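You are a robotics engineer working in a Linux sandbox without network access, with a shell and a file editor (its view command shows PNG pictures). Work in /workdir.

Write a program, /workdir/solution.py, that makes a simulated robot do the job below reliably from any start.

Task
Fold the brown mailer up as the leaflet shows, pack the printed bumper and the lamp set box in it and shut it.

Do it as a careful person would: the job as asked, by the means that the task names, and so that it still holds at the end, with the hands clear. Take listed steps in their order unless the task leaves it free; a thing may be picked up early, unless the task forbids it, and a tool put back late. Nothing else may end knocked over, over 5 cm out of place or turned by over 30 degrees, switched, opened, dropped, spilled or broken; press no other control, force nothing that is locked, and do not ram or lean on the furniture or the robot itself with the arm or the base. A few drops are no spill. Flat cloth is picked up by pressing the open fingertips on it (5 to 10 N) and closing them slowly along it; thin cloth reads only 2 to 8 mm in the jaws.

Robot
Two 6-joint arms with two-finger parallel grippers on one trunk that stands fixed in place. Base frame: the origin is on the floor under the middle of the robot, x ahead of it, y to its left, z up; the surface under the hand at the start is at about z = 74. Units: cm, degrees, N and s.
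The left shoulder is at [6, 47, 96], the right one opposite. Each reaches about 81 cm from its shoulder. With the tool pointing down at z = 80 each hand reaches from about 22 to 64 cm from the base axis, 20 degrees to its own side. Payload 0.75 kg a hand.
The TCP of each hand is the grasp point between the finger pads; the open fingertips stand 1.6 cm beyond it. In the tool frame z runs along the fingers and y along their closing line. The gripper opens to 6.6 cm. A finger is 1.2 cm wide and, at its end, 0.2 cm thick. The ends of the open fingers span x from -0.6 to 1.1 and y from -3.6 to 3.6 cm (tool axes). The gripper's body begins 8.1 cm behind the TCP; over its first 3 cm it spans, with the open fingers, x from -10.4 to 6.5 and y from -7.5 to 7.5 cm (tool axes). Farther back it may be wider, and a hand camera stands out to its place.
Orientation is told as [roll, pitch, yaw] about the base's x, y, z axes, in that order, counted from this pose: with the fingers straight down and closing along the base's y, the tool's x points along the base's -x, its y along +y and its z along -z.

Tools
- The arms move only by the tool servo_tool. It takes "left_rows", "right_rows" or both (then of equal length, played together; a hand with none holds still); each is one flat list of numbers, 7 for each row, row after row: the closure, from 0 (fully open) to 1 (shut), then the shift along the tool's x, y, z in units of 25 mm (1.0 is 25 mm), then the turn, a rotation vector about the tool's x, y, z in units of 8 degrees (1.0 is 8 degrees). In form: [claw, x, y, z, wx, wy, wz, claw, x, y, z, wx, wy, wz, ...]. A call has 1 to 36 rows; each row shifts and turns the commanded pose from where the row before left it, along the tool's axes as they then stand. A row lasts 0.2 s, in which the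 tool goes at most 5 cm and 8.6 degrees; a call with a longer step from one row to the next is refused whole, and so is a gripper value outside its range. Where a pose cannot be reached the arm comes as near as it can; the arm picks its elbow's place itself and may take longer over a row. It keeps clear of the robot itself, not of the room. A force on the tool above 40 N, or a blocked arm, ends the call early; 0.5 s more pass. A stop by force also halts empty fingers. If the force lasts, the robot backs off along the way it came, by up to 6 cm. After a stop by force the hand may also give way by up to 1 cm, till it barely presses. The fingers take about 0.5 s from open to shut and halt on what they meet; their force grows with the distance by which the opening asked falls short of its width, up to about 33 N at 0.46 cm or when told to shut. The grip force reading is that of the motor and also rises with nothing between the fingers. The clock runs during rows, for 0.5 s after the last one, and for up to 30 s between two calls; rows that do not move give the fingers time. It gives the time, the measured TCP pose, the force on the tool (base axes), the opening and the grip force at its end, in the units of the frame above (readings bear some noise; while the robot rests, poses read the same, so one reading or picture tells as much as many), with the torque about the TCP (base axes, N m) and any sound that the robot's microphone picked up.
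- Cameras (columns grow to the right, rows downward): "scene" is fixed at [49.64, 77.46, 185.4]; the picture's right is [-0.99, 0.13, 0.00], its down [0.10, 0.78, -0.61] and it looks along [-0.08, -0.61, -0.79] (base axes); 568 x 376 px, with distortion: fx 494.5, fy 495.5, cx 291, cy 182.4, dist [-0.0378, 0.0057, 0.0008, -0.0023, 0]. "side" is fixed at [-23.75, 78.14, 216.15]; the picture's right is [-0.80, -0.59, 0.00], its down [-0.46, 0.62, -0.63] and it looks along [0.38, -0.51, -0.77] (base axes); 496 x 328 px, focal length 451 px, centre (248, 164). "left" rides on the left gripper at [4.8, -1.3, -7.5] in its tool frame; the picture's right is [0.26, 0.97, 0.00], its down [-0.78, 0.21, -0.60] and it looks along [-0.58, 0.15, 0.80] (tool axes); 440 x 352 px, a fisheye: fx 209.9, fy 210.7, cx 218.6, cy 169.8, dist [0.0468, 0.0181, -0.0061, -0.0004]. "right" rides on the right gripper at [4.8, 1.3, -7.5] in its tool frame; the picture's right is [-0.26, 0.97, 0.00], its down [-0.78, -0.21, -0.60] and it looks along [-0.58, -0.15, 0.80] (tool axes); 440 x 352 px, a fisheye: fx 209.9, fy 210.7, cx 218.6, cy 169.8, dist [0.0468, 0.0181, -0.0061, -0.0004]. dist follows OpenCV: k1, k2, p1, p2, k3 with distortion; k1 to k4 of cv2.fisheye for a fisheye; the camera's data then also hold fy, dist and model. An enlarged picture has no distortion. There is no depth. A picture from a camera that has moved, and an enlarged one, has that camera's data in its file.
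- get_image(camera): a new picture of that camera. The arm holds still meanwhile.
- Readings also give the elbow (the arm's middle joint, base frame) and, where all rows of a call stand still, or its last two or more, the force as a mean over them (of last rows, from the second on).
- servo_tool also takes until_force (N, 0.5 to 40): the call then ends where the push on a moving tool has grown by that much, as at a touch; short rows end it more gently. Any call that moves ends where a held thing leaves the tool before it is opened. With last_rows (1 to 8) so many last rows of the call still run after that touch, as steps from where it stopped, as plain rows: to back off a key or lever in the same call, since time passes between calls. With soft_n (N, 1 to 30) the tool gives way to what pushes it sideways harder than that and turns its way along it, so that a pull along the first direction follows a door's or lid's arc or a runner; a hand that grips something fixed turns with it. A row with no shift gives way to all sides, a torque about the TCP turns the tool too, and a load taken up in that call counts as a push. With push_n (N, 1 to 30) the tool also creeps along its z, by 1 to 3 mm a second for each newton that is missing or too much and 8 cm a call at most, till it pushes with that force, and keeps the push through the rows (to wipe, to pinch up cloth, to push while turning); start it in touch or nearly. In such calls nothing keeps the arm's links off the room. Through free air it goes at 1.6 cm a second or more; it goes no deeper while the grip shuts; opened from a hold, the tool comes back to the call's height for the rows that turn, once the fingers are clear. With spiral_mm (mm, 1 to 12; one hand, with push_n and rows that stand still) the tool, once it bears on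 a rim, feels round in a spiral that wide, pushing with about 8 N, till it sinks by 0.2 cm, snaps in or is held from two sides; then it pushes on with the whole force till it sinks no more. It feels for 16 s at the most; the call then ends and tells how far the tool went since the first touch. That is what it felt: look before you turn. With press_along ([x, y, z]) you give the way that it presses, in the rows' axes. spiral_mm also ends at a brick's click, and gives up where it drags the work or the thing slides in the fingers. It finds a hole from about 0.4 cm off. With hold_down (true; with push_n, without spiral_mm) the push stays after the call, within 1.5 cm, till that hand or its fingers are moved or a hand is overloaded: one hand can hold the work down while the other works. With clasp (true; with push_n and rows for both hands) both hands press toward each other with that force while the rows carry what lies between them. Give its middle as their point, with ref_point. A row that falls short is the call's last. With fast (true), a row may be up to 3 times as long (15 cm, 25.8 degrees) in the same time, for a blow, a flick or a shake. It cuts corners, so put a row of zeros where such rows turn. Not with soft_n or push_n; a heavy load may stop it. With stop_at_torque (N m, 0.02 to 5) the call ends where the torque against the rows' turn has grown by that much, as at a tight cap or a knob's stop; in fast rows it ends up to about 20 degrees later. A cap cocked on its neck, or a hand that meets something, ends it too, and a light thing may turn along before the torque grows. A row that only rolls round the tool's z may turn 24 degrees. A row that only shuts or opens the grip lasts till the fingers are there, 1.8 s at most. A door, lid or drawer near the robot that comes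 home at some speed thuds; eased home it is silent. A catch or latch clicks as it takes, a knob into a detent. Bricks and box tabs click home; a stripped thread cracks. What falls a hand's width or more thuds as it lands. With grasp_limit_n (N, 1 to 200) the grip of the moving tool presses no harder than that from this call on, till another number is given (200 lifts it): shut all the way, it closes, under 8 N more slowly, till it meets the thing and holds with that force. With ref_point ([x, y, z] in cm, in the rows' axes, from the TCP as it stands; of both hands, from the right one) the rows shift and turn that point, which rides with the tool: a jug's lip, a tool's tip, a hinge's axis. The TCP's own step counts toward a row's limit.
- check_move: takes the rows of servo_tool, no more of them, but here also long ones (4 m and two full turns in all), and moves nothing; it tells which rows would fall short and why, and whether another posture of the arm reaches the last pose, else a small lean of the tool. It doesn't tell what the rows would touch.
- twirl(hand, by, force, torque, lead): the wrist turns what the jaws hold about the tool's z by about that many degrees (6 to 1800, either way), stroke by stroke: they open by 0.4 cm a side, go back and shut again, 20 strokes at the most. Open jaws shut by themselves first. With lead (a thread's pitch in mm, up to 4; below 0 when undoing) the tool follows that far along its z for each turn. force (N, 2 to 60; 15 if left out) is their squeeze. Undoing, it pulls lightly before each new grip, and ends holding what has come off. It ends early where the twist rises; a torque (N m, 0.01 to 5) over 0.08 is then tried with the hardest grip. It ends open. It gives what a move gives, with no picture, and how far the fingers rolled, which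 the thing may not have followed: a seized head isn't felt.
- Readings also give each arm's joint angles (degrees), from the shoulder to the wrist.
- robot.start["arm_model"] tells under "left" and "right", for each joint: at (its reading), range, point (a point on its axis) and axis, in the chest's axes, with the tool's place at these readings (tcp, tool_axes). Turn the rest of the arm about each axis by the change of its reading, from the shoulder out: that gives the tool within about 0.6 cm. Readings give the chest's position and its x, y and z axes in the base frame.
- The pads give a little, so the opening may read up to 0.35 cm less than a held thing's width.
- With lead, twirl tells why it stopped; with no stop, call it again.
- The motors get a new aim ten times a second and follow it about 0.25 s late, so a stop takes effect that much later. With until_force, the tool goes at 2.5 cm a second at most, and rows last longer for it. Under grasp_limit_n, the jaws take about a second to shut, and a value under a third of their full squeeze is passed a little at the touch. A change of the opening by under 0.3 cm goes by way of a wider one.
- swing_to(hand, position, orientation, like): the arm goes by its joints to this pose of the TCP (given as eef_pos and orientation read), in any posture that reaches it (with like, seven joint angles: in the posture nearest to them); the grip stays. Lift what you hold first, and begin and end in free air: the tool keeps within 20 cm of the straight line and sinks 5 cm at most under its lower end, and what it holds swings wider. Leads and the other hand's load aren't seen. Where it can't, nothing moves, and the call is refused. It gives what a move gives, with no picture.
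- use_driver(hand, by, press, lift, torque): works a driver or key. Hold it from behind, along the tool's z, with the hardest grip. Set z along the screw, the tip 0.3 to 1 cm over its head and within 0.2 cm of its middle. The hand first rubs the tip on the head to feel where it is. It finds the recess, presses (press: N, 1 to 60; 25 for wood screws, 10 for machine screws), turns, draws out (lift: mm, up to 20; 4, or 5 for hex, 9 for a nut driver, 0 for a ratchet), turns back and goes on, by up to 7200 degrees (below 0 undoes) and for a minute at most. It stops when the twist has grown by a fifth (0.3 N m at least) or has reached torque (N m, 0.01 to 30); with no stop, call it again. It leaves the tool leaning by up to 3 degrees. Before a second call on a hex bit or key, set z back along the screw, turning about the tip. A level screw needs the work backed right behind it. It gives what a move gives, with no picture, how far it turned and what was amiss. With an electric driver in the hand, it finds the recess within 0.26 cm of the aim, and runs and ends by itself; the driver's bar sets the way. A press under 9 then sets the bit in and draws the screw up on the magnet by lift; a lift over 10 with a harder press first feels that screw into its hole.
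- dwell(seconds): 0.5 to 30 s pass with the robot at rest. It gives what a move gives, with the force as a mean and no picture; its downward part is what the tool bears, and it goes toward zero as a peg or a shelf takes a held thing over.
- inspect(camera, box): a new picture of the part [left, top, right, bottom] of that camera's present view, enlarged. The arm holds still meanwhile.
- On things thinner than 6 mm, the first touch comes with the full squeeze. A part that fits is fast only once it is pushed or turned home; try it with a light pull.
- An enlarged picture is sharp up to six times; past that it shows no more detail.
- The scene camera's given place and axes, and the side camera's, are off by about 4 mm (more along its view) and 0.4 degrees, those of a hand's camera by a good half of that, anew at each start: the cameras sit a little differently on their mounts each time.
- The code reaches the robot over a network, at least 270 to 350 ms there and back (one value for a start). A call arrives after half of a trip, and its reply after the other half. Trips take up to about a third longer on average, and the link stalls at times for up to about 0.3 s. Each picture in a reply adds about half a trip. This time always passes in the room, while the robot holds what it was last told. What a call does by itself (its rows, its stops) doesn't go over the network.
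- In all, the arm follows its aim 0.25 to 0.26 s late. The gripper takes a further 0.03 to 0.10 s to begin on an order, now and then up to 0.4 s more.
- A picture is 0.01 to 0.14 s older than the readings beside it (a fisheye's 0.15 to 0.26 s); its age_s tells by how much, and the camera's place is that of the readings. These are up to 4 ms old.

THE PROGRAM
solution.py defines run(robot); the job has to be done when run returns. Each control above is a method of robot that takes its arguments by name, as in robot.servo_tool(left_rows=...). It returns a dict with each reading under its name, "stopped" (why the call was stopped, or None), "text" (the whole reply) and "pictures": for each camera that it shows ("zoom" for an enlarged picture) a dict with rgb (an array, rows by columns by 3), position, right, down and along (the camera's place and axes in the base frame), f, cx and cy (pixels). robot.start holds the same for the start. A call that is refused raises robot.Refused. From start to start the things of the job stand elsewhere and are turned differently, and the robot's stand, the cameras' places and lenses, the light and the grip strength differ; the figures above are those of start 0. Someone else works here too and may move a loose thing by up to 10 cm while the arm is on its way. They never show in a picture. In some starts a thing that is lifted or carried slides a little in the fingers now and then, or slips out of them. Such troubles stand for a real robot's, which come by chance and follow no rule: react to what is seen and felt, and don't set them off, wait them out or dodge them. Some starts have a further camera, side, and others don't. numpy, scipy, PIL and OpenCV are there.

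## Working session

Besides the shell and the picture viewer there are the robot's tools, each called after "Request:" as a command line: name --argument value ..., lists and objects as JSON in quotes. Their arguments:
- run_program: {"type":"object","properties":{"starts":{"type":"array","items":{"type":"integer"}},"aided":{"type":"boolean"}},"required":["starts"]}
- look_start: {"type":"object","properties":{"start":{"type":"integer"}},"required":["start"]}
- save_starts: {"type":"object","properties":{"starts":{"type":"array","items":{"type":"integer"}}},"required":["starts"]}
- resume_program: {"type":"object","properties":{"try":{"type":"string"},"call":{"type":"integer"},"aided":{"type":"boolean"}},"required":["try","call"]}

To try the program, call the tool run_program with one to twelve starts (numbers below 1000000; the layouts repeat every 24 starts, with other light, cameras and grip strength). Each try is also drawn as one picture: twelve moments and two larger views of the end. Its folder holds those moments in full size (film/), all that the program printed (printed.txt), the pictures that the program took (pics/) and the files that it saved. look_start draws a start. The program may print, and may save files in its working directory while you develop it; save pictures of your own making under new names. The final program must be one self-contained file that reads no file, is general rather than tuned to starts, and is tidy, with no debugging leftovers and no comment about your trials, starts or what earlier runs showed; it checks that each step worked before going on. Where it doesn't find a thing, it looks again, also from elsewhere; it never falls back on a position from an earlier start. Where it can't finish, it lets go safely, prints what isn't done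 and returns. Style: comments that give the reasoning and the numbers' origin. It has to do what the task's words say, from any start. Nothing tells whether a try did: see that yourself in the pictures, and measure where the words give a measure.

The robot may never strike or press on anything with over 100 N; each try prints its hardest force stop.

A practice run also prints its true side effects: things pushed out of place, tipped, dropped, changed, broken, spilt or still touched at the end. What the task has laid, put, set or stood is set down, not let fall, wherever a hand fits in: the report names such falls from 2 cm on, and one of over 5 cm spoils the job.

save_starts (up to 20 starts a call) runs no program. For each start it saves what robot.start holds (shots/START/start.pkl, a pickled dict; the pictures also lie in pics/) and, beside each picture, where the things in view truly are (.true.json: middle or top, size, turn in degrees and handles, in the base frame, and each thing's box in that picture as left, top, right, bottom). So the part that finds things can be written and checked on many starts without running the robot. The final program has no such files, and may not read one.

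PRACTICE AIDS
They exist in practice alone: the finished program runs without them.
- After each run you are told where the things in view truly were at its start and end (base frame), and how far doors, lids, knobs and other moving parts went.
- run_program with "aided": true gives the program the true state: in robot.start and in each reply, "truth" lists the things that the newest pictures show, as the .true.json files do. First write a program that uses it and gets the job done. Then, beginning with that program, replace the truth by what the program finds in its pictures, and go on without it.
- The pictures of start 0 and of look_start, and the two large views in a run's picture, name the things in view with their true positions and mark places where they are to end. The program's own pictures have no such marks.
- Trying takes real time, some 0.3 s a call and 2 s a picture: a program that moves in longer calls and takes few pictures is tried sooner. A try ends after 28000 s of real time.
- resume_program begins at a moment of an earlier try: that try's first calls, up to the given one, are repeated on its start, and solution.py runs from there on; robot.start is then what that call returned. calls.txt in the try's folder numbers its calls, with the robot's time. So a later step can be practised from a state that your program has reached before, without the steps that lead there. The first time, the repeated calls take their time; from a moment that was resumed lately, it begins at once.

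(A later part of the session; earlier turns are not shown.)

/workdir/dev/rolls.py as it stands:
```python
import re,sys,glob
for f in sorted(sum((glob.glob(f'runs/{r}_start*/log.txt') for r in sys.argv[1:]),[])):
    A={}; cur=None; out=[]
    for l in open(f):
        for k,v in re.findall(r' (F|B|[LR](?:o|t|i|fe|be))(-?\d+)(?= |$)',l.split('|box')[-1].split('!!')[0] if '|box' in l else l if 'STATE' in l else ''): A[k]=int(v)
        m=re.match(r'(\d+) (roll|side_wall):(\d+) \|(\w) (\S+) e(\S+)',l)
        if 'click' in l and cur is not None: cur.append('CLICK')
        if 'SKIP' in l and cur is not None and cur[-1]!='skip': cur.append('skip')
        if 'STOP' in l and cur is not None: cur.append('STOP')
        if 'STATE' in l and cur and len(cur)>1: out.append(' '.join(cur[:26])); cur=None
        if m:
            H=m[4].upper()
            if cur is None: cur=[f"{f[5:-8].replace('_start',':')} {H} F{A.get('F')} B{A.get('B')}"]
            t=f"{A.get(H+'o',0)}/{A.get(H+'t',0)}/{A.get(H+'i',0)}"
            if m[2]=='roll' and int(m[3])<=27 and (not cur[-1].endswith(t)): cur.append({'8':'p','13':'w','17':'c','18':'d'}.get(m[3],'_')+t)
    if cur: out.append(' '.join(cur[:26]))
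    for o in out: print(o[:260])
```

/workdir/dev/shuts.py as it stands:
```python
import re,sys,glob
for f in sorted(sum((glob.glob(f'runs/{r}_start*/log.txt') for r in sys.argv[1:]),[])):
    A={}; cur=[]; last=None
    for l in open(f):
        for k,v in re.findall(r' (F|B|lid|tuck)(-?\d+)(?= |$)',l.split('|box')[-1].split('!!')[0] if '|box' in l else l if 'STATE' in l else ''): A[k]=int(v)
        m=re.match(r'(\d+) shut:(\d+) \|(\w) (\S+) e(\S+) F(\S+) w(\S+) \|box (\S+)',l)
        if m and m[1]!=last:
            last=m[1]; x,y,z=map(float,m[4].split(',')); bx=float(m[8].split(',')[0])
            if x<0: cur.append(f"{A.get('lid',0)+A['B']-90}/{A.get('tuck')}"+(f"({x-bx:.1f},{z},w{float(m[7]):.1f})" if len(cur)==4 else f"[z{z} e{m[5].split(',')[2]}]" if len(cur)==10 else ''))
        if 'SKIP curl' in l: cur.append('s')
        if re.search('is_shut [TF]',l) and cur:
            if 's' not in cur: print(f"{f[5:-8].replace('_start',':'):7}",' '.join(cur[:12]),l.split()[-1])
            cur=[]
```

Request:
run_program --starts '[0,30,46,45,33,38,32]' --aided true

```text
start 0: the program ran to its end; ended at 787 s after 407 calls; force stops 0; side effects: none; picture: runs/071_start0/film.png
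truly, at the start (base frame, cm): brown mailer middle [40.6, -0.1, 74.1], turned -122.0 degrees; printed bumper middle [41.0, 29.3, 74.8], turned 50.0 degrees; brown mailer inside top [40.9, -0.3, 74.3], turned -122.0 degrees; lamp set box middle [45.5, -32.8, 74.9], turned -176.0 degrees; brown mailer right back ear middle [41.6, -13.4, 74.1], turned to 0.0 degrees (shut 90.0, open 0.0); brown mailer right wall top middle [32.7, -12.8, 74.1], turned to -0.0 degrees (shut 90.0, open 0.0); brown mailer right inner wall middle [31.0, -15.5, 74.1], turned to -0.0 degrees (shut 90.0, open 0.0); brown mailer right outer wall middle [34.4, -10.0, 74.1], turned to -0.0 degrees (shut 90.0, open 0.0); brown mailer right lid wing middle [49.0, -16.8, 74.1], turned to 0.0 degrees (shut 90.0, open 0.0); brown mailer right front ear middle [28.2, -5.0, 74.1], turned to -0.0 degrees (shut 90.0, open 0.0); brown mailer back wall middle [47.4, -4.3, 74.1], turned to -0.0 degrees (shut 90.0, open 0.0); brown mailer lid middle [54.1, -8.5, 74.1], turned to -0.0 degrees (shut 90.0, open 0.0); brown mailer left front ear middle [39.5, 13.2, 74.1], turned to -0.0 degrees (shut 90.0, open 0.0); brown mailer front wall middle [33.8, 4.2, 74.1], turned to 0.0 degrees (shut 90.0, open 0.0); brown mailer tuck flap middle [60.5, -12.4, 74.1], turned to -0.0 degrees (shut 90.0, open 0.0); brown mailer left outer wall middle [46.8, 9.9, 74.1], turned to -0.0 degrees (shut 90.0, open 0.0)
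truly, at the end (base frame, cm): brown mailer middle [41.2, -0.3, 74.1], turned -87.0 degrees; printed bumper middle [52.4, 23.4, 74.9], turned -92.0 degrees; brown mailer inside top [41.6, -0.3, 74.3], turned -87.0 degrees; lamp set box middle [45.5, -32.8, 74.9], turned -176.0 degrees; brown mailer front wall middle [35.9, -0.5, 77.0], turned to 85.3 degrees (shut 90.0, open 0.0); brown mailer left inner wall middle [40.8, 9.5, 80.4], turned to 67.9 degrees (shut 90.0, open 0.0); brown mailer left lid wing middle [46.8, 9.8, 84.9], turned to 0.7 degrees (shut 90.0, open 0.0); brown mailer left wall top middle [40.7, 12.1, 79.1], turned to 39.2 degrees (shut 90.0, open 0.0); brown mailer right front ear middle [38.5, -8.9, 77.1], turned to 89.4 degrees (shut 90.0, open 0.0); brown mailer right wall top middle [41.6, -8.8, 80.0], turned to 88.5 degrees (shut 90.0, open 0.0); brown mailer left front ear middle [37.7, 8.0, 77.1], turned to 90.9 degrees (shut 90.0, open 0.0); brown mailer right inner wall middle [41.6, -8.4, 77.2], turned to 90.8 degrees (shut 90.0, open 0.0); brown mailer left outer wall middle [40.8, 10.3, 76.4], turned to 51.7 degrees (shut 90.0, open 0.0); brown mailer left back ear middle [44.0, 8.3, 77.1], turned to 90.9 degrees (shut 90.0, open 0.0); brown mailer right outer wall middle [41.6, -9.1, 77.1], turned to 89.5 degrees (shut 90.0, open 0.0); brown mailer lid middle [47.2, 0.0, 84.9], turned to 0.6 degrees (shut 90.0, open 0.0)
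truly, parts that move: brown mailer right back ear turns from 90 (shut) to 0 (open) degrees: 0 at the start, -25.8 to 172 on the way, 89.4 at the end; brown mailer right wall top turns from 90 (shut) to 0 (open) degrees: -0 at the start, -2 to 97.6 on the way, 88.5 at the end; brown mailer right inner wall turns from 90 (shut) to 0 (open) degrees: -0 at the start, -0 to 101.8 on the way, 90.8 at the end; brown mailer right outer wall turns from 90 (shut) to 0 (open) degrees: -0 at the start, -16.8 to 90.8 on the way, 89.5 at the end; brown mailer right lid wing turns from 90 (shut) to 0 (open) degrees: 0 at the start, 0 to 2.2 on the way, 1.3 at the end; brown mailer right front ear turns from 90 (shut) to 0 (open) degrees: -0 at the start, -6.7 to 172 on the way, 89.4 at the end; brown mailer back wall turns from 90 (shut) to 0 (open) degrees: -0 at the start, -0.1 to 147.1 on the way, 85.4 at the end; brown mailer lid turns from 90 (shut) to 0 (open) degrees: -0 at the start, -0.3 to 1.5 on the way, 0.6 at the end

start 30: the program ran to its end; ended at 968 s after 482 calls; force stops 0; side effects: none; picture: runs/071_start30/film.png
truly, at the start (base frame, cm): brown mailer middle [37.9, 1.3, 74.1], turned -96.0 degrees; printed bumper middle [34.1, 37.5, 74.8], turned 142.0 degrees; brown mailer inside top [38.3, 1.3, 74.3], turned -96.0 degrees; lamp set box middle [33.5, -26.6, 74.9], turned -78.0 degrees; brown mailer right outer wall middle [36.7, -10.4, 74.1], turned to -0.0 degrees (shut 90.0, open 0.0); brown mailer right wall top middle [36.3, -13.6, 74.1], turned to -0.0 degrees (shut 90.0, open 0.0); brown mailer right front ear middle [28.9, -8.6, 74.1], turned to -0.0 degrees (shut 90.0, open 0.0); brown mailer right inner wall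 middle [36.0, -16.7, 74.1], turned to -0.0 degrees (shut 90.0, open 0.0); brown mailer right back ear middle [44.6, -10.2, 74.1], turned to 0.0 degrees (shut 90.0, open 0.0); brown mailer front wall middle [29.9, 2.1, 74.1], turned to 0.0 degrees (shut 90.0, open 0.0); brown mailer left inner wall middle [39.7, 19.3, 74.1], turned to -0.0 degrees (shut 90.0, open 0.0); brown mailer left wall top middle [39.4, 16.2, 74.1], turned to -0.0 degrees (shut 90.0, open 0.0); brown mailer left outer wall middle [39.1, 13.0, 74.1], turned to -0.0 degrees (shut 90.0, open 0.0); brown mailer left front ear middle [31.1, 12.8, 74.1], turned to -0.0 degrees (shut 90.0, open 0.0); brown mailer back wall middle [45.9, 0.5, 74.1], turned to -0.0 degrees (shut 90.0, open 0.0); brown mailer right lid wing middle [52.8, -10.1, 74.1], turned to 0.0 degrees (shut 90.0, open 0.0)
truly, at the end (base frame, cm): brown mailer middle [38.9, -0.2, 74.1], turned -93.0 degrees; printed bumper middle [37.2, -0.6, 75.1], turned 84.0 degrees; lamp set box middle [41.3, -2.5, 75.2], turned -94.0 degrees; brown mailer left wall top middle [39.4, 8.3, 80.0], turned to 82.6 degrees (shut 90.0, open 0.0); brown mailer left outer wall middle [39.4, 8.6, 77.1], turned to 89.6 degrees (shut 90.0, open 0.0); brown mailer left inner wall middle [39.4, 7.9, 77.2], turned to 96.7 degrees (shut 90.0, open 0.0); brown mailer left lid wing middle [39.7, 7.2, 77.6], turned to 97.5 degrees (shut 90.0, open 0.0); brown mailer right wall top middle [38.5, -8.7, 80.0], turned to 81.1 degrees (shut 90.0, open 0.0); brown mailer right outer wall middle [38.5, -9.0, 77.1], turned to 89.6 degrees (shut 90.0, open 0.0); brown mailer right inner wall middle [38.5, -8.3, 77.2], turned to 98.1 degrees (shut 90.0, open 0.0);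 brown mailer right lid wing middle [38.9, -7.6, 77.6], turned to 99.7 degrees (shut 90.0, open 0.0); brown mailer lid middle [39.2, -0.2, 79.7], turned to 93.7 degrees (shut 90.0, open 0.0); brown mailer front wall middle [33.9, 0.1, 77.0], turned to 91.3 degrees (shut 90.0, open 0.0); brown mailer tuck flap middle [34.2, 0.1, 76.9], turned to 85.7 degrees (shut 90.0, open 0.0); brown mailer back wall middle [44.1, -0.5, 77.1], turned to 89.0 degrees (shut 90.0, open 0.0); beadlock ring middle [35.5, 52.5, 74.3], turned -90.0 degrees
truly, parts that move: brown mailer right outer wall turns from 90 (shut) to 0 (open) degrees: -0 at the start, -4.1 to 90.7 on the way, 89.6 at the end; brown mailer right wall top turns from 90 (shut) to 0 (open) degrees: -0 at the start, -0.5 to 86.3 on the way, 81.1 at the end; brown mailer right front ear turns from 90 (shut) to 0 (open) degrees: -0 at the start, -4.7 to 172 on the way, 89.5 at the end; brown mailer right inner wall turns from 90 (shut) to 0 (open) degrees: -0 at the start, -0 to 110.8 on the way, 98.1 at the end; brown mailer right back ear turns from 90 (shut) to 0 (open) degrees: 0 at the start, -18.5 to 172 on the way, 89.8 at the end; brown mailer front wall turns from 90 (shut) to 0 (open) degrees: 0 at the start, 0 to 138.2 on the way, 91.3 at the end; brown mailer left inner wall turns from 90 (shut) to 0 (open) degrees: -0 at the start, -0 to 101.3 on the way, 96.7 at the end; brown mailer left wall top turns from 90 (shut) to 0 (open) degrees: -0 at the start, -0.6 to 93.4 on the way, 82.6 at the end

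start 46: the program ran to its end; ended at 1005 s after 485 calls; force stops 0; side effects: none; picture: runs/071_start46/film.png
truly, at the start (base frame, cm): brown mailer middle [36.4, -5.0, 74.1], turned -85.0 degrees; printed bumper middle [44.6, 24.8, 74.8], turned -161.0 degrees; brown mailer inside top [36.8, -5.0, 74.3], turned -85.0 degrees; lamp set box middle [45.7, -35.9, 74.9], turned 173.0 degrees; brown mailer right wall top middle [37.7, -19.9, 74.1], turned to -0.0 degrees (shut 90.0, open 0.0); brown mailer right inner wall middle [38.0, -23.1, 74.1], turned to -0.0 degrees (shut 90.0, open 0.0); brown mailer left inner wall middle [34.8, 13.1, 74.1], turned to -0.0 degrees (shut 90.0, open 0.0); brown mailer right outer wall middle [37.4, -16.7, 74.1], turned to -0.0 degrees (shut 90.0, open 0.0); brown mailer left wall top middle [35.1, 9.9, 74.1], turned to -0.0 degrees (shut 90.0, open 0.0); brown mailer left outer wall middle [35.4, 6.7, 74.1], turned to -0.0 degrees (shut 90.0, open 0.0); brown mailer right front ear middle [29.5, -16.4, 74.1], turned to -0.0 degrees (shut 90.0, open 0.0); brown mailer left front ear middle [27.6, 5.0, 74.1], turned to -0.0 degrees (shut 90.0, open 0.0); brown mailer right back ear middle [45.2, -15.0, 74.1], turned to 0.0 degrees (shut 90.0, open 0.0); brown mailer left back ear middle [43.4, 6.4, 74.1], turned to 0.0 degrees (shut 90.0, open 0.0); brown mailer front wall middle [28.4, -5.7, 74.1], turned to 0.0 degrees (shut 90.0, open 0.0); brown mailer back wall middle [44.5, -4.3, 74.1], turned to -0.0 degrees (shut 90.0, open 0.0)
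truly, at the end (base frame, cm): brown mailer middle [39.8, 1.6, 74.1], turned -95.0 degrees; printed bumper middle [38.0, 1.2, 75.1], turned 83.0 degrees; lamp set box middle [41.5, -1.6, 75.2], turned -95.0 degrees; brown mailer left wall top middle [40.5, 10.1, 80.0], turned to 81.0 degrees (shut 90.0, open 0.0); brown mailer left outer wall middle [40.6, 10.4, 77.1], turned to 89.6 degrees (shut 90.0, open 0.0); brown mailer left inner wall middle [40.5, 9.7, 77.2], turned to 98.2 degrees (shut 90.0, open 0.0); brown mailer right wall top middle [39.0, -6.9, 80.0], turned to 82.2 degrees (shut 90.0, open 0.0); brown mailer right outer wall middle [38.9, -7.2, 77.1], turned to 89.6 degrees (shut 90.0, open 0.0); brown mailer right inner wall middle [39.0, -6.5, 77.2], turned to 97.0 degrees (shut 90.0, open 0.0); brown mailer right lid wing middle [39.9, -5.8, 77.6], turned to 99.7 degrees (shut 90.0, open 0.0); brown mailer right back ear middle [42.1, -7.2, 77.1], turned to 89.6 degrees (shut 90.0, open 0.0); brown mailer lid middle [40.5, 1.5, 79.7], turned to 98.4 degrees (shut 90.0, open 0.0); brown mailer tuck flap middle [35.2, 2.0, 76.9], turned to 80.4 degrees (shut 90.0, open 0.0); brown mailer front wall middle [34.7, 2.1, 77.0], turned to 91.3 degrees (shut 90.0, open 0.0); brown mailer back wall middle [45.2, 1.1, 77.1], turned to 84.2 degrees (shut 90.0, open 0.0); beadlock ring middle [40.5, 42.5, 74.3], turned -90.0 degrees
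truly, parts that move: brown mailer right wall top turns from 90 (shut) to 0 (open) degrees: -0 at the start, -0.6 to 98.1 on the way, 82.2 at the end; brown mailer right inner wall turns from 90 (shut) to 0 (open) degrees: -0 at the start, -0 to 108.7 on the way, 97 at the end; brown mailer left inner wall turns from 90 (shut) to 0 (open) degrees: -0 at the start, -0.1 to 107.5 on the way, 98.2 at the end; brown mailer right outer wall turns from 90 (shut) to 0 (open) degrees: -0 at the start, -7.9 to 90.8 on the way, 89.6 at the end; brown mailer left wall top turns from 90 (shut) to 0 (open) degrees: -0 at the start, -1.4 to 97.4 on the way, 81 at the end; brown mailer left outer wall turns from 90 (shut) to 0 (open) degrees: -0 at the start, -0 to 90.6 on the way, 89.6 at the end; brown mailer right front ear turns from 90 (shut) to 0 (open) degrees: -0 at the start, -7.1 to 172 on the way, 89.5 at the end; brown mailer left front ear turns from 90 (shut) to 0 (open) degrees: -0 at the start, -39.6 to 172 on the way, 89.5 at the end

start 45: the program ran to its end; ended at 981 s after 478 calls; force stops 0; side effects: none; picture: runs/071_start45/film.png
truly, at the start (base frame, cm): brown mailer middle [34.4, 7.7, 74.1], turned -93.0 degrees; printed bumper middle [42.8, 48.3, 74.8], turned 20.0 degrees; brown mailer inside top [34.8, 7.7, 74.3], turned -93.0 degrees; lamp set box middle [38.8, -25.7, 74.9], turned -124.0 degrees; brown mailer left wall top middle [35.1, 22.7, 74.1], turned to -0.0 degrees (shut 90.0, open 0.0); brown mailer left inner wall middle [35.2, 25.8, 74.1], turned to -0.0 degrees (shut 90.0, open 0.0); brown mailer left outer wall middle [34.9, 19.4, 74.1], turned to -0.0 degrees (shut 90.0, open 0.0); brown mailer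 right outer wall middle [33.8, -4.0, 74.1], turned to -0.0 degrees (shut 90.0, open 0.0); brown mailer right wall top middle [33.7, -7.3, 74.1], turned to -0.0 degrees (shut 90.0, open 0.0); brown mailer left front ear middle [27.0, 18.8, 74.1], turned to -0.0 degrees (shut 90.0, open 0.0); brown mailer right back ear middle [41.8, -3.4, 74.1], turned to 0.0 degrees (shut 90.0, open 0.0); brown mailer right inner wall middle [33.5, -10.4, 74.1], turned to -0.0 degrees (shut 90.0, open 0.0); brown mailer left back ear middle [42.8, 18.0, 74.1], turned to 0.0 degrees (shut 90.0, open 0.0); brown mailer right front ear middle [26.0, -2.7, 74.1], turned to -0.0 degrees (shut 90.0, open 0.0); brown mailer back wall middle [42.4, 7.3, 74.1], turned to -0.0 degrees (shut 90.0, open 0.0); brown mailer front wall middle [26.4, 8.1, 74.1], turned to 0.0 degrees (shut 90.0, open 0.0)
truly, at the end (base frame, cm): brown mailer middle [39.0, 0.0, 74.1], turned -94.0 degrees; printed bumper middle [37.3, -0.1, 75.1], turned -95.0 degrees; brown mailer inside top [39.4, 0.0, 74.3], turned -94.0 degrees; lamp set box middle [40.7, -2.6, 75.2], turned -96.0 degrees; brown mailer left wall top middle [39.5, 8.5, 80.0], turned to 79.3 degrees (shut 90.0, open 0.0); brown mailer left outer wall middle [39.5, 8.9, 77.1], turned to 89.6 degrees (shut 90.0, open 0.0); brown mailer left front ear middle [36.6, 8.7, 77.0], turned to 89.4 degrees (shut 90.0, open 0.0); brown mailer left inner wall middle [39.5, 8.1, 77.3], turned to 99.9 degrees (shut 90.0, open 0.0); brown mailer right wall top middle [38.4, -8.5, 80.0], turned to 81.1 degrees (shut 90.0, open 0.0); brown mailer left lid wing middle [40.2, 7.4, 77.6], turned to 96.8 degrees (shut 90.0, open 0.0); brown mailer right front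 ear middle [35.5, -8.3, 77.0], turned to 89.4 degrees (shut 90.0, open 0.0); brown mailer right outer wall middle [38.4, -8.8, 77.1], turned to 89.5 degrees (shut 90.0, open 0.0); brown mailer right inner wall middle [38.4, -8.1, 77.2], turned to 98.1 degrees (shut 90.0, open 0.0); brown mailer right lid wing middle [39.2, -7.4, 77.6], turned to 99.0 degrees (shut 90.0, open 0.0); brown mailer right back ear middle [41.6, -8.7, 77.1], turned to 89.4 degrees (shut 90.0, open 0.0); brown mailer lid middle [39.6, 0.0, 79.7], turned to 97.4 degrees (shut 90.0, open 0.0)
truly, parts that move: brown mailer left wall top turns from 90 (shut) to 0 (open) degrees: -0 at the start, -2.3 to 92.1 on the way, 79.3 at the end; brown mailer left inner wall turns from 90 (shut) to 0 (open) degrees: -0 at the start, -0.1 to 109 on the way, 99.9 at the end; brown mailer left outer wall turns from 90 (shut) to 0 (open) degrees: -0 at the start, -0 to 90.8 on the way, 89.6 at the end; brown mailer right outer wall turns from 90 (shut) to 0 (open) degrees: -0 at the start, -7.6 to 91.1 on the way, 89.5 at the end; brown mailer right wall top turns from 90 (shut) to 0 (open) degrees: -0 at the start, -1.3 to 94.7 on the way, 81.1 at the end; brown mailer left front ear turns from 90 (shut) to 0 (open) degrees: -0 at the start, -39.2 to 172 on the way, 89.4 at the end; brown mailer right back ear turns from 90 (shut) to 0 (open) degrees: 0 at the start, -20.2 to 172 on the way, 89.4 at the end; brown mailer right inner wall turns from 90 (shut) to 0 (open) degrees: -0 at the start, -0 to 111.5 on the way, 98.1 at the end

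start 33: the program ran to its end; ended at 964 s after 475 calls; force stops 0; side effects: none; picture: runs/071_start33/film.png
truly, at the start (base frame, cm): brown mailer middle [37.9, -11.2, 74.1], turned -86.0 degrees; printed bumper middle [49.3, 27.1, 74.8], turned 28.0 degrees; brown mailer inside top [38.3, -11.2, 74.3], turned -86.0 degrees; lamp set box middle [38.9, -43.6, 74.9], turned 179.0 degrees; brown mailer left inner wall middle [36.7, 6.9, 74.1], turned to -0.0 degrees (shut 90.0, open 0.0); brown mailer left wall top middle [36.9, 3.8, 74.1], turned to -0.0 degrees (shut 90.0, open 0.0); brown mailer left outer wall middle [37.1, 0.5, 74.1], turned to -0.0 degrees (shut 90.0, open 0.0); brown mailer left front ear middle [29.3, -1.0, 74.1], turned to -0.0 degrees (shut 90.0, open 0.0); brown mailer left back ear middle [45.1, 0.0, 74.1], turned to 0.0 degrees (shut 90.0, open 0.0); brown mailer right wall top middle [38.9, -26.2, 74.1], turned to -0.0 degrees (shut 90.0, open 0.0); brown mailer right inner wall middle [39.1, -29.3, 74.1], turned to -0.0 degrees (shut 90.0, open 0.0); brown mailer right outer wall middle [38.7, -22.9, 74.1], turned to -0.0 degrees (shut 90.0, open 0.0); brown mailer right back ear middle [46.5, -21.4, 74.1], turned to 0.0 degrees (shut 90.0, open 0.0); brown mailer right front ear middle [30.7, -22.4, 74.1], turned to -0.0 degrees (shut 90.0, open 0.0); brown mailer front wall middle [29.9, -11.7, 74.1], turned to 0.0 degrees (shut 90.0, open 0.0); brown mailer left lid wing middle [53.2, -0.4, 74.1], turned to 0.0 degrees (shut 90.0, open 0.0)
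truly, at the end (base frame, cm): brown mailer middle [38.3, -0.2, 74.1], turned -90.0 degrees; printed bumper middle [36.5, -0.2, 75.1], turned -96.0 degrees; brown mailer inside top [38.7, -0.2, 74.3], turned -90.0 degrees; lamp set box middle [40.5, -2.7, 75.2], turned -91.0 degrees; brown mailer left wall top middle [38.3, 8.3, 80.0], turned to 80.5 degrees (shut 90.0, open 0.0); brown mailer left outer wall middle [38.3, 8.6, 77.1], turned to 89.6 degrees (shut 90.0, open 0.0); brown mailer right wall top middle [38.4, -8.7, 80.0], turned to 79.7 degrees (shut 90.0, open 0.0); brown mailer left inner wall middle [38.3, 7.9, 77.2], turned to 98.7 degrees (shut 90.0, open 0.0); brown mailer left lid wing middle [39.3, 7.2, 77.6], turned to 98.1 degrees (shut 90.0, open 0.0); brown mailer right outer wall middle [38.4, -9.1, 77.1], turned to 89.6 degrees (shut 90.0, open 0.0); brown mailer right inner wall middle [38.4, -8.3, 77.3], turned to 99.5 degrees (shut 90.0, open 0.0); brown mailer right lid wing middle [39.4, -7.9, 77.6], turned to 89.1 degrees (shut 90.0, open 0.0); brown mailer lid middle [39.3, -0.2, 79.7], turned to 100.3 degrees (shut 90.0, open 0.0); brown mailer tuck flap middle [33.9, -0.2, 76.9], turned to 78.2 degrees (shut 90.0, open 0.0); beadlock ring middle [35.5, 37.5, 74.3], turned -90.0 degrees; brown mailer front wall middle [33.2, -0.2, 77.0], turned to 90.3 degrees (shut 90.0, open 0.0)
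truly, parts that move: brown mailer left inner wall turns from 90 (shut) to 0 (open) degrees: -0 at the start, -0 to 108.7 on the way, 98.7 at the end; brown mailer left wall top turns from 90 (shut) to 0 (open) degrees: -0 at the start, -0.2 to 90.2 on the way, 80.5 at the end; brown mailer left outer wall turns from 90 (shut) to 0 (open) degrees: -0 at the start, -0 to 90.5 on the way, 89.6 at the end; brown mailer left front ear turns from 90 (shut) to 0 (open) degrees: -0 at the start, -38.8 to 172 on the way, 89.5 at the end; brown mailer left back ear turns from 90 (shut) to 0 (open) degrees: 0 at the start, -74.9 to 172 on the way, 89.7 at the end; brown mailer right wall top turns from 90 (shut) to 0 (open) degrees: -0 at the start, -1.2 to 86.1 on the way, 79.7 at the end; brown mailer right inner wall turns from 90 (shut) to 0 (open) degrees: -0 at the start, -0 to 109.4 on the way, 99.5 at the end; brown mailer right outer wall turns from 90 (shut) to 0 (open) degrees: -0 at the start, -4.4 to 90.7 on the way, 89.6 at the end

start 38: the program ran to its end; ended at 933 s after 461 calls; force stops 1, the hardest at 62 N; side effects: none; picture: runs/071_start38/film.png
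truly, at the start (base frame, cm): brown mailer middle [35.6, -12.5, 74.1], turned -100.0 degrees; printed bumper middle [40.7, 13.5, 74.8], turned 171.0 degrees; brown mailer inside top [36.0, -12.6, 74.3], turned -100.0 degrees; lamp set box middle [53.9, -33.5, 74.9], turned 38.0 degrees; brown mailer right back ear middle [41.5, -24.5, 74.1], turned to 0.0 degrees (shut 90.0, open 0.0); brown mailer right wall top middle [32.9, -27.3, 74.1], turned to -0.0 degrees (shut 90.0, open 0.0); brown mailer right outer wall middle [33.5, -24.1, 74.1], turned to -0.0 degrees (shut 90.0, open 0.0); brown mailer right inner wall middle [32.4, -30.4, 74.1], turned to -0.0 degrees (shut 90.0, open 0.0); brown mailer left inner wall middle [38.8, 5.3, 74.1], turned to -0.0 degrees (shut 90.0, open 0.0); brown mailer left wall top middle [38.3, 2.2, 74.1], turned to -0.0 degrees (shut 90.0, open 0.0); brown mailer left outer wall middle [37.7, -1.0, 74.1], turned to -0.0 degrees (shut 90.0, open 0.0); brown mailer right lid wing middle [49.6, -25.0, 74.1], turned to 0.0 degrees (shut 90.0, open 0.0); brown mailer left front ear middle [29.7, -0.6, 74.1], turned to -0.0 degrees (shut 90.0, open 0.0); brown mailer right front ear middle [25.9, -21.7, 74.1], turned to -0.0 degrees (shut 90.0, open 0.0); brown mailer back wall middle [43.5, -14.0, 74.1], turned to -0.0 degrees (shut 90.0, open 0.0); brown mailer left back ear middle [45.3, -3.4, 74.1], turned to 0.0 degrees (shut 90.0, open 0.0)
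truly, at the end (base frame, cm): brown mailer middle [47.9, -1.9, 74.1], turned -144.0 degrees; printed bumper middle [45.4, -2.2, 75.1], turned 32.0 degrees; brown mailer inside top [48.1, -2.3, 74.3], turned -144.0 degrees; lamp set box middle [45.9, -6.5, 75.2], turned 38.0 degrees; brown mailer right wall top middle [41.0, -6.9, 80.0], turned to 79.8 degrees (shut 90.0, open 0.0); brown mailer right lid wing middle [41.8, -6.2, 81.7], turned to 97.0 degrees (shut 90.0, open 0.0); beadlock ring middle [40.5, 37.5, 74.3], turned -90.0 degrees; centre cap middle [32.5, 39.5, 74.5], turned -90.0 degrees; brown mailer right outer wall middle [40.7, -7.1, 77.1], turned to 89.6 degrees (shut 90.0, open 0.0); brown mailer tuck flap middle [45.7, 1.1, 88.7], turned to -18.2 degrees (shut 90.0, open 0.0); brown mailer right inner wall middle [41.3, -6.7, 77.3], turned to 99.3 degrees (shut 90.0, open 0.0); front rim half middle [50.0, 37.5, 75.3], turned -75.0 degrees; brown mailer front wall middle [44.9, 2.2, 77.0], turned to 90.1 degrees (shut 90.0, open 0.0); brown mailer lid middle [48.6, -3.0, 83.3], turned to 47.3 degrees (shut 90.0, open 0.0); axle nut middle [32.5, 46.0, 74.8], turned -90.0 degrees; brown mailer back wall middle [50.9, -6.1, 77.1], turned to 91.2 degrees (shut 90.0, open 0.0)
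truly, parts that move: brown mailer right back ear turns from 90 (shut) to 0 (open) degrees: 0 at the start, -25.4 to 172 on the way, 90 at the end; brown mailer right wall top turns from 90 (shut) to 0 (open) degrees: -0 at the start, -1.7 to 84 on the way, 79.8 at the end; brown mailer right outer wall turns from 90 (shut) to 0 (open) degrees: -0 at the start, -9.3 to 90.8 on the way, 89.6 at the end; brown mailer right inner wall turns from 90 (shut) to 0 (open) degrees: -0 at the start, -0.5 to 109.2 on the way, 99.3 at the end; brown mailer left inner wall turns from 90 (shut) to 0 (open) degrees: -0 at the start, -0 to 101.7 on the way, 85.1 at the end; brown mailer left wall top turns from 90 (shut) to 0 (open) degrees: -0 at the start, -0.3 to 96.3 on the way, 94.1 at the end; brown mailer left outer wall turns from 90 (shut) to 0 (open) degrees: -0 at the start, -0 to 91.1 on the way, 89.6 at the end; brown mailer right lid wing turns from 90 (shut) to 0 (open) degrees: 0 at the start, 0 to 172 on the way, 97 at the end

start 32: the program ran to its end; ended at 957 s after 471 calls; force stops 0; side effects: none; picture: runs/071_start32/film.png
truly, at the start (base frame, cm): brown mailer middle [32.1, 0.4, 74.1], turned -82.0 degrees; printed bumper middle [38.3, 27.6, 74.8], turned -68.0 degrees; brown mailer inside top [32.4, 0.4, 74.3], turned -82.0 degrees; lamp set box middle [27.7, -26.8, 74.9], turned -139.0 degrees; brown mailer left back ear middle [38.4, 12.1, 74.1], turned to 0.0 degrees (shut 90.0, open 0.0); brown mailer left wall top middle [30.0, 15.2, 74.1], turned to -0.0 degrees (shut 90.0, open 0.0); brown mailer left lid wing middle [46.5, 12.3, 74.1], turned to 0.0 degrees (shut 90.0, open 0.0); brown mailer left inner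 wall middle [29.5, 18.3, 74.1], turned to -0.0 degrees (shut 90.0, open 0.0); brown mailer left outer wall middle [30.4, 12.0, 74.1], turned to -0.0 degrees (shut 90.0, open 0.0); brown mailer back wall middle [40.0, 1.5, 74.1], turned to -0.0 degrees (shut 90.0, open 0.0); brown mailer lid middle [47.8, 2.6, 74.1], turned to -0.0 degrees (shut 90.0, open 0.0); brown mailer left front ear middle [22.7, 9.9, 74.1], turned to -0.0 degrees (shut 90.0, open 0.0); brown mailer right wall top middle [34.1, -14.5, 74.1], turned to -0.0 degrees (shut 90.0, open 0.0); brown mailer right inner wall middle [34.6, -17.6, 74.1], turned to -0.0 degrees (shut 90.0, open 0.0); brown mailer right outer wall middle [33.7, -11.3, 74.1], turned to -0.0 degrees (shut 90.0, open 0.0); brown mailer right front ear middle [25.7, -11.4, 74.1], turned to -0.0 degrees (shut 90.0, open 0.0)
truly, at the end (base frame, cm): brown mailer middle [39.5, 0.5, 74.1], turned -93.0 degrees; printed bumper middle [37.9, 0.6, 75.1], turned -95.0 degrees; lamp set box middle [41.6, -2.1, 75.2], turned -93.0 degrees; brown mailer left wall top middle [40.0, 9.0, 80.0], turned to 82.5 degrees (shut 90.0, open 0.0); brown mailer left outer wall middle [40.0, 9.3, 77.1], turned to 89.5 degrees (shut 90.0, open 0.0); brown mailer left front ear middle [36.8, 9.2, 77.2], turned to 89.4 degrees (shut 90.0, open 0.0); brown mailer left inner wall middle [40.0, 8.6, 77.2], turned to 96.8 degrees (shut 90.0, open 0.0); brown mailer left lid wing middle [40.9, 7.9, 77.6], turned to 94.6 degrees (shut 90.0, open 0.0); brown mailer left back ear middle [43.3, 8.8, 77.2], turned to 89.4 degrees (shut 90.0, open 0.0); brown mailer right wall top middle [39.0, -8.0, 80.0], turned to 84.4 degrees (shut 90.0, open 0.0); brown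 mailer right front ear middle [35.8, -7.8, 77.2], turned to 89.4 degrees (shut 90.0, open 0.0); brown mailer right outer wall middle [39.0, -8.4, 77.1], turned to 89.5 degrees (shut 90.0, open 0.0); brown mailer right inner wall middle [39.1, -7.6, 77.2], turned to 94.8 degrees (shut 90.0, open 0.0); brown mailer right lid wing middle [40.1, -6.9, 77.6], turned to 99.8 degrees (shut 90.0, open 0.0); brown mailer right back ear middle [42.3, -8.2, 77.2], turned to 89.4 degrees (shut 90.0, open 0.0); brown mailer lid middle [40.4, 0.4, 79.7], turned to 100.1 degrees (shut 90.0, open 0.0)
truly, parts that move: brown mailer left back ear turns from 90 (shut) to 0 (open) degrees: 0 at the start, -75.2 to 172 on the way, 89.4 at the end; brown mailer left wall top turns from 90 (shut) to 0 (open) degrees: -0 at the start, -0.3 to 97.6 on the way, 82.5 at the end; brown mailer left lid wing turns from 90 (shut) to 0 (open) degrees: 0 at the start, 0 to 172 on the way, 94.6 at the end; brown mailer left inner wall turns from 90 (shut) to 0 (open) degrees: -0 at the start, -0.1 to 108.4 on the way, 96.8 at the end; brown mailer left outer wall turns from 90 (shut) to 0 (open) degrees: -0 at the start, -0 to 90.5 on the way, 89.5 at the end; brown mailer back wall turns from 90 (shut) to 0 (open) degrees: -0 at the start, -0 to 146.6 on the way, 82.6 at the end; brown mailer lid turns from 90 (shut) to 0 (open) degrees: -0 at the start, -60.1 to 100.2 on the way, 100.1 at the end; brown mailer left front ear turns from 90 (shut) to 0 (open) degrees: -0 at the start, -39.3 to 172 on the way, 89.4 at the end
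```

```bash
cd /workdir; python3 dev/rolls.py 071 | sed 's/ skip//g; s/ STOP//g' | cut -c1-230; python3 dev/shuts.py 071; grep -E "UNFIN|DONE|press_home:6" runs/071_start*/log.txt | cut -c10-120
```

```text
071:0 R F87 B87 p76/41/30 _84/45/33 _86/55/40 _91/52/42 _91/61/44 _91/86/57 _89/90/57 _89/97/57 _89/97/63 _89/90/74 _89/74/98 _89/78/101 CLICK _90/80/101 _90/80/99
071:0 L F90 B86 p80/41/36 _88/41/36 _90/58/45 _90/58/53 _90/63/55 _90/68/82 _88/68/80 _88/70/85 _88/70/87 _88/72/91 _89/71/98 _89/71/101 _89/69/111 _90/72/108 _90/71/108 _90/66/108 _90/66/113 _90/68/113 _90/68/111 _90/65/111 _90/6
071:30 R F87 B85 p75/48/31 _85/51/31 _91/57/36 _91/70/44 _85/74/55 _87/72/73 _89/84/79 _89/86/79 _89/86/79 _89/85/76 _89/77/91 _89/75/96 _89/71/105 _89/71/111
071:30 L F89 B84 p85/50/33 _90/57/33 _90/71/42 _90/81/50 _87/84/50 _90/92/62 _90/92/63 _89/89/74 _89/85/80 _89/77/93 _89/77/101 _89/80/101 CLICK _89/80/101 _89/80/99
071:32 R F88 B87 p81/55/29 _90/55/29 _90/77/35 _90/85/35 _90/97/44 _90/97/51 _89/97/51 _89/97/56 _89/97/57 _89/97/62 _89/90/73 _89/78/92 _89/80/99 CLICK _89/80/99 _90/82/99 _90/82/97
071:32 L F90 B86 p85/47/32 _90/51/32 _90/56/41 _90/64/49 _86/74/53 _86/78/62 _88/88/64 _88/98/64 _88/98/64 _88/89/72 _90/79/88 _90/70/105 _90/70/108
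071:33 R F88 B85 p80/44/33 _90/44/33 _90/53/43 _90/63/50 _85/71/57 _87/71/74 _88/81/78 _88/86/78 _88/86/80 _88/86/78 _88/86/80 _88/74/97 _88/70/109 _90/70/109 _90/76/104
071:33 L F89 B83 p83/55/24 _90/55/24 _90/62/31 _90/75/36 _86/79/48 _86/79/63 _89/90/65 _89/90/72 _89/90/74 _89/85/81 _89/71/104 _89/71/109 _89/73/109 _90/78/103 _90/78/101
071:38 R F86 B87 p82/44/31 _90/44/31 _90/53/40 _90/64/48 _85/75/53 _85/69/72 _88/77/80 _88/82/82 _88/84/82 _90/81/79 _90/70/97 _90/73/97 _90/70/108 _90/75/105 _90/78/102 _90/78/101 CLICK
071:38 L F90 B86 p84/43/28 _91/51/28 _91/69/39 _91/78/39 _91/88/58 _89/92/58 _90/96/58 _89/91/72 _89/88/76 _89/77/93 _89/77/101 CLICK _89/80/101 _90/80/101 _90/80/99
071:45 R F86 B86 p87/49/22 _91/59/22 _91/66/32 _91/80/35 _86/80/50 _88/82/64 _88/94/65 _89/94/67 _89/94/67 _89/94/67 _89/74/92 _89/71/104 _89/68/112 _90/79/102 _90/79/100 CLICK
071:45 L F90 B84 p90/37/20 _90/51/25 _90/58/33 _90/71/36 _90/79/41 _88/86/48 _88/92/53 _88/92/62 _89/92/66 _89/92/69 _89/80/87 _89/71/105 _89/71/108 _90/78/102 _90/78/101
071:46 R F87 B87 p81/44/28 _89/47/28 _91/65/36 _91/74/29 _91/85/42 _91/96/44 _89/96/48 _89/98/54 _89/98/57 _89/98/61 _89/83/83 _89/74/98 _89/70/109 _89/76/105 CLICK _90/80/100
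071:46 L F90 B86 p86/44/27 _91/52/29 _91/55/39 _91/66/45 _88/76/49 _87/82/54 _89/94/58 _89/97/58 _89/97/63 _89/88/77 _89/77/93 _89/70/107 _89/73/107 CLICK _90/80/101
071:30  40/49 40/51 44/67 49/86 49/116(-1.4,10.3,w3.4) 66/103 70/102 77/98 84/94 90/88 92/86[z6.0 e0.4] 92/86 True
071:32  40/49 40/49 45/68 49/83 52/116(-1.8,10.5,w3.2) 65/113 73/113 78/93 87/89 93/85 94/85[z5.9 e0.3] 94/85 True
071:33  38/60 38/60 43/71 46/92 49/116(-1.5,10.7,w3.2) 65/116 73/116 78/96 87/90 93/86 95/83[z5.9 e0.3] 95/83 True
071:45  38/60 39/60 41/73 47/89 50/111(-1.2,10.3,w3.3) 63/111 70/111 75/98 84/92 90/87 93/84[z5.7 e0.1] 93/84 True
071:46  41/50 41/50 44/66 50/82 55/99(-1.9,10.2,w3.3) 61/97 67/92 80/55 86/50 86/40 86/37[z6.6 e1.0] 86/40 False
071:46  39/52 39/52 42/64 47/81 56/104(-1.2,10.6,w3.0) 70/98 77/97 81/91 88/87 94/82 94/82[z5.8 e0.2] 94/82 True
start0/log.txt:UNFINISHED the left side wall has not clicked home
start30/log.txt:475 press_home:6 |l -2.8,-0.4,6.6 e0.2,-0.4,1.9 F1,-1,28 w6.56 |box 1.0,0.6 -4
start30/log.txt:DONE
start32/log.txt:464 press_home:6 |l -2.6,-0.5,6.3 e0.4,-0.5,1.6 F3,1,22 w6.59 |box 1.2,0.7 -3 B83 lid100 tuck78
start32/log.txt:DONE
start33/log.txt:468 press_home:6 |l -2.6,-0.3,6.3 e0.4,-0.3,1.6 F-3,7,19 w6.51 |box 0.4,0.4 -1 B82 lid100 tuck7
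start33/log.txt:DONE
start38/log.txt:UNFINISHED the folded tray is not to be seen as it should stand
start45/log.txt:471 press_home:6 |l -2.8,-0.3,6.2 e0.2,-0.3,1.5 F4,-3,19 w6.60 |box 0.4,0.5 -5 B85 lid97 tuck82
start45/log.txt:DONE
start46/log.txt:478 press_home:6 |l -2.8,-0.5,6.6 e0.2,-0.5,1.9 F4,-2,27 w6.62 |box 0.9,0.7 -5 F91
start46/log.txt:DONE
```

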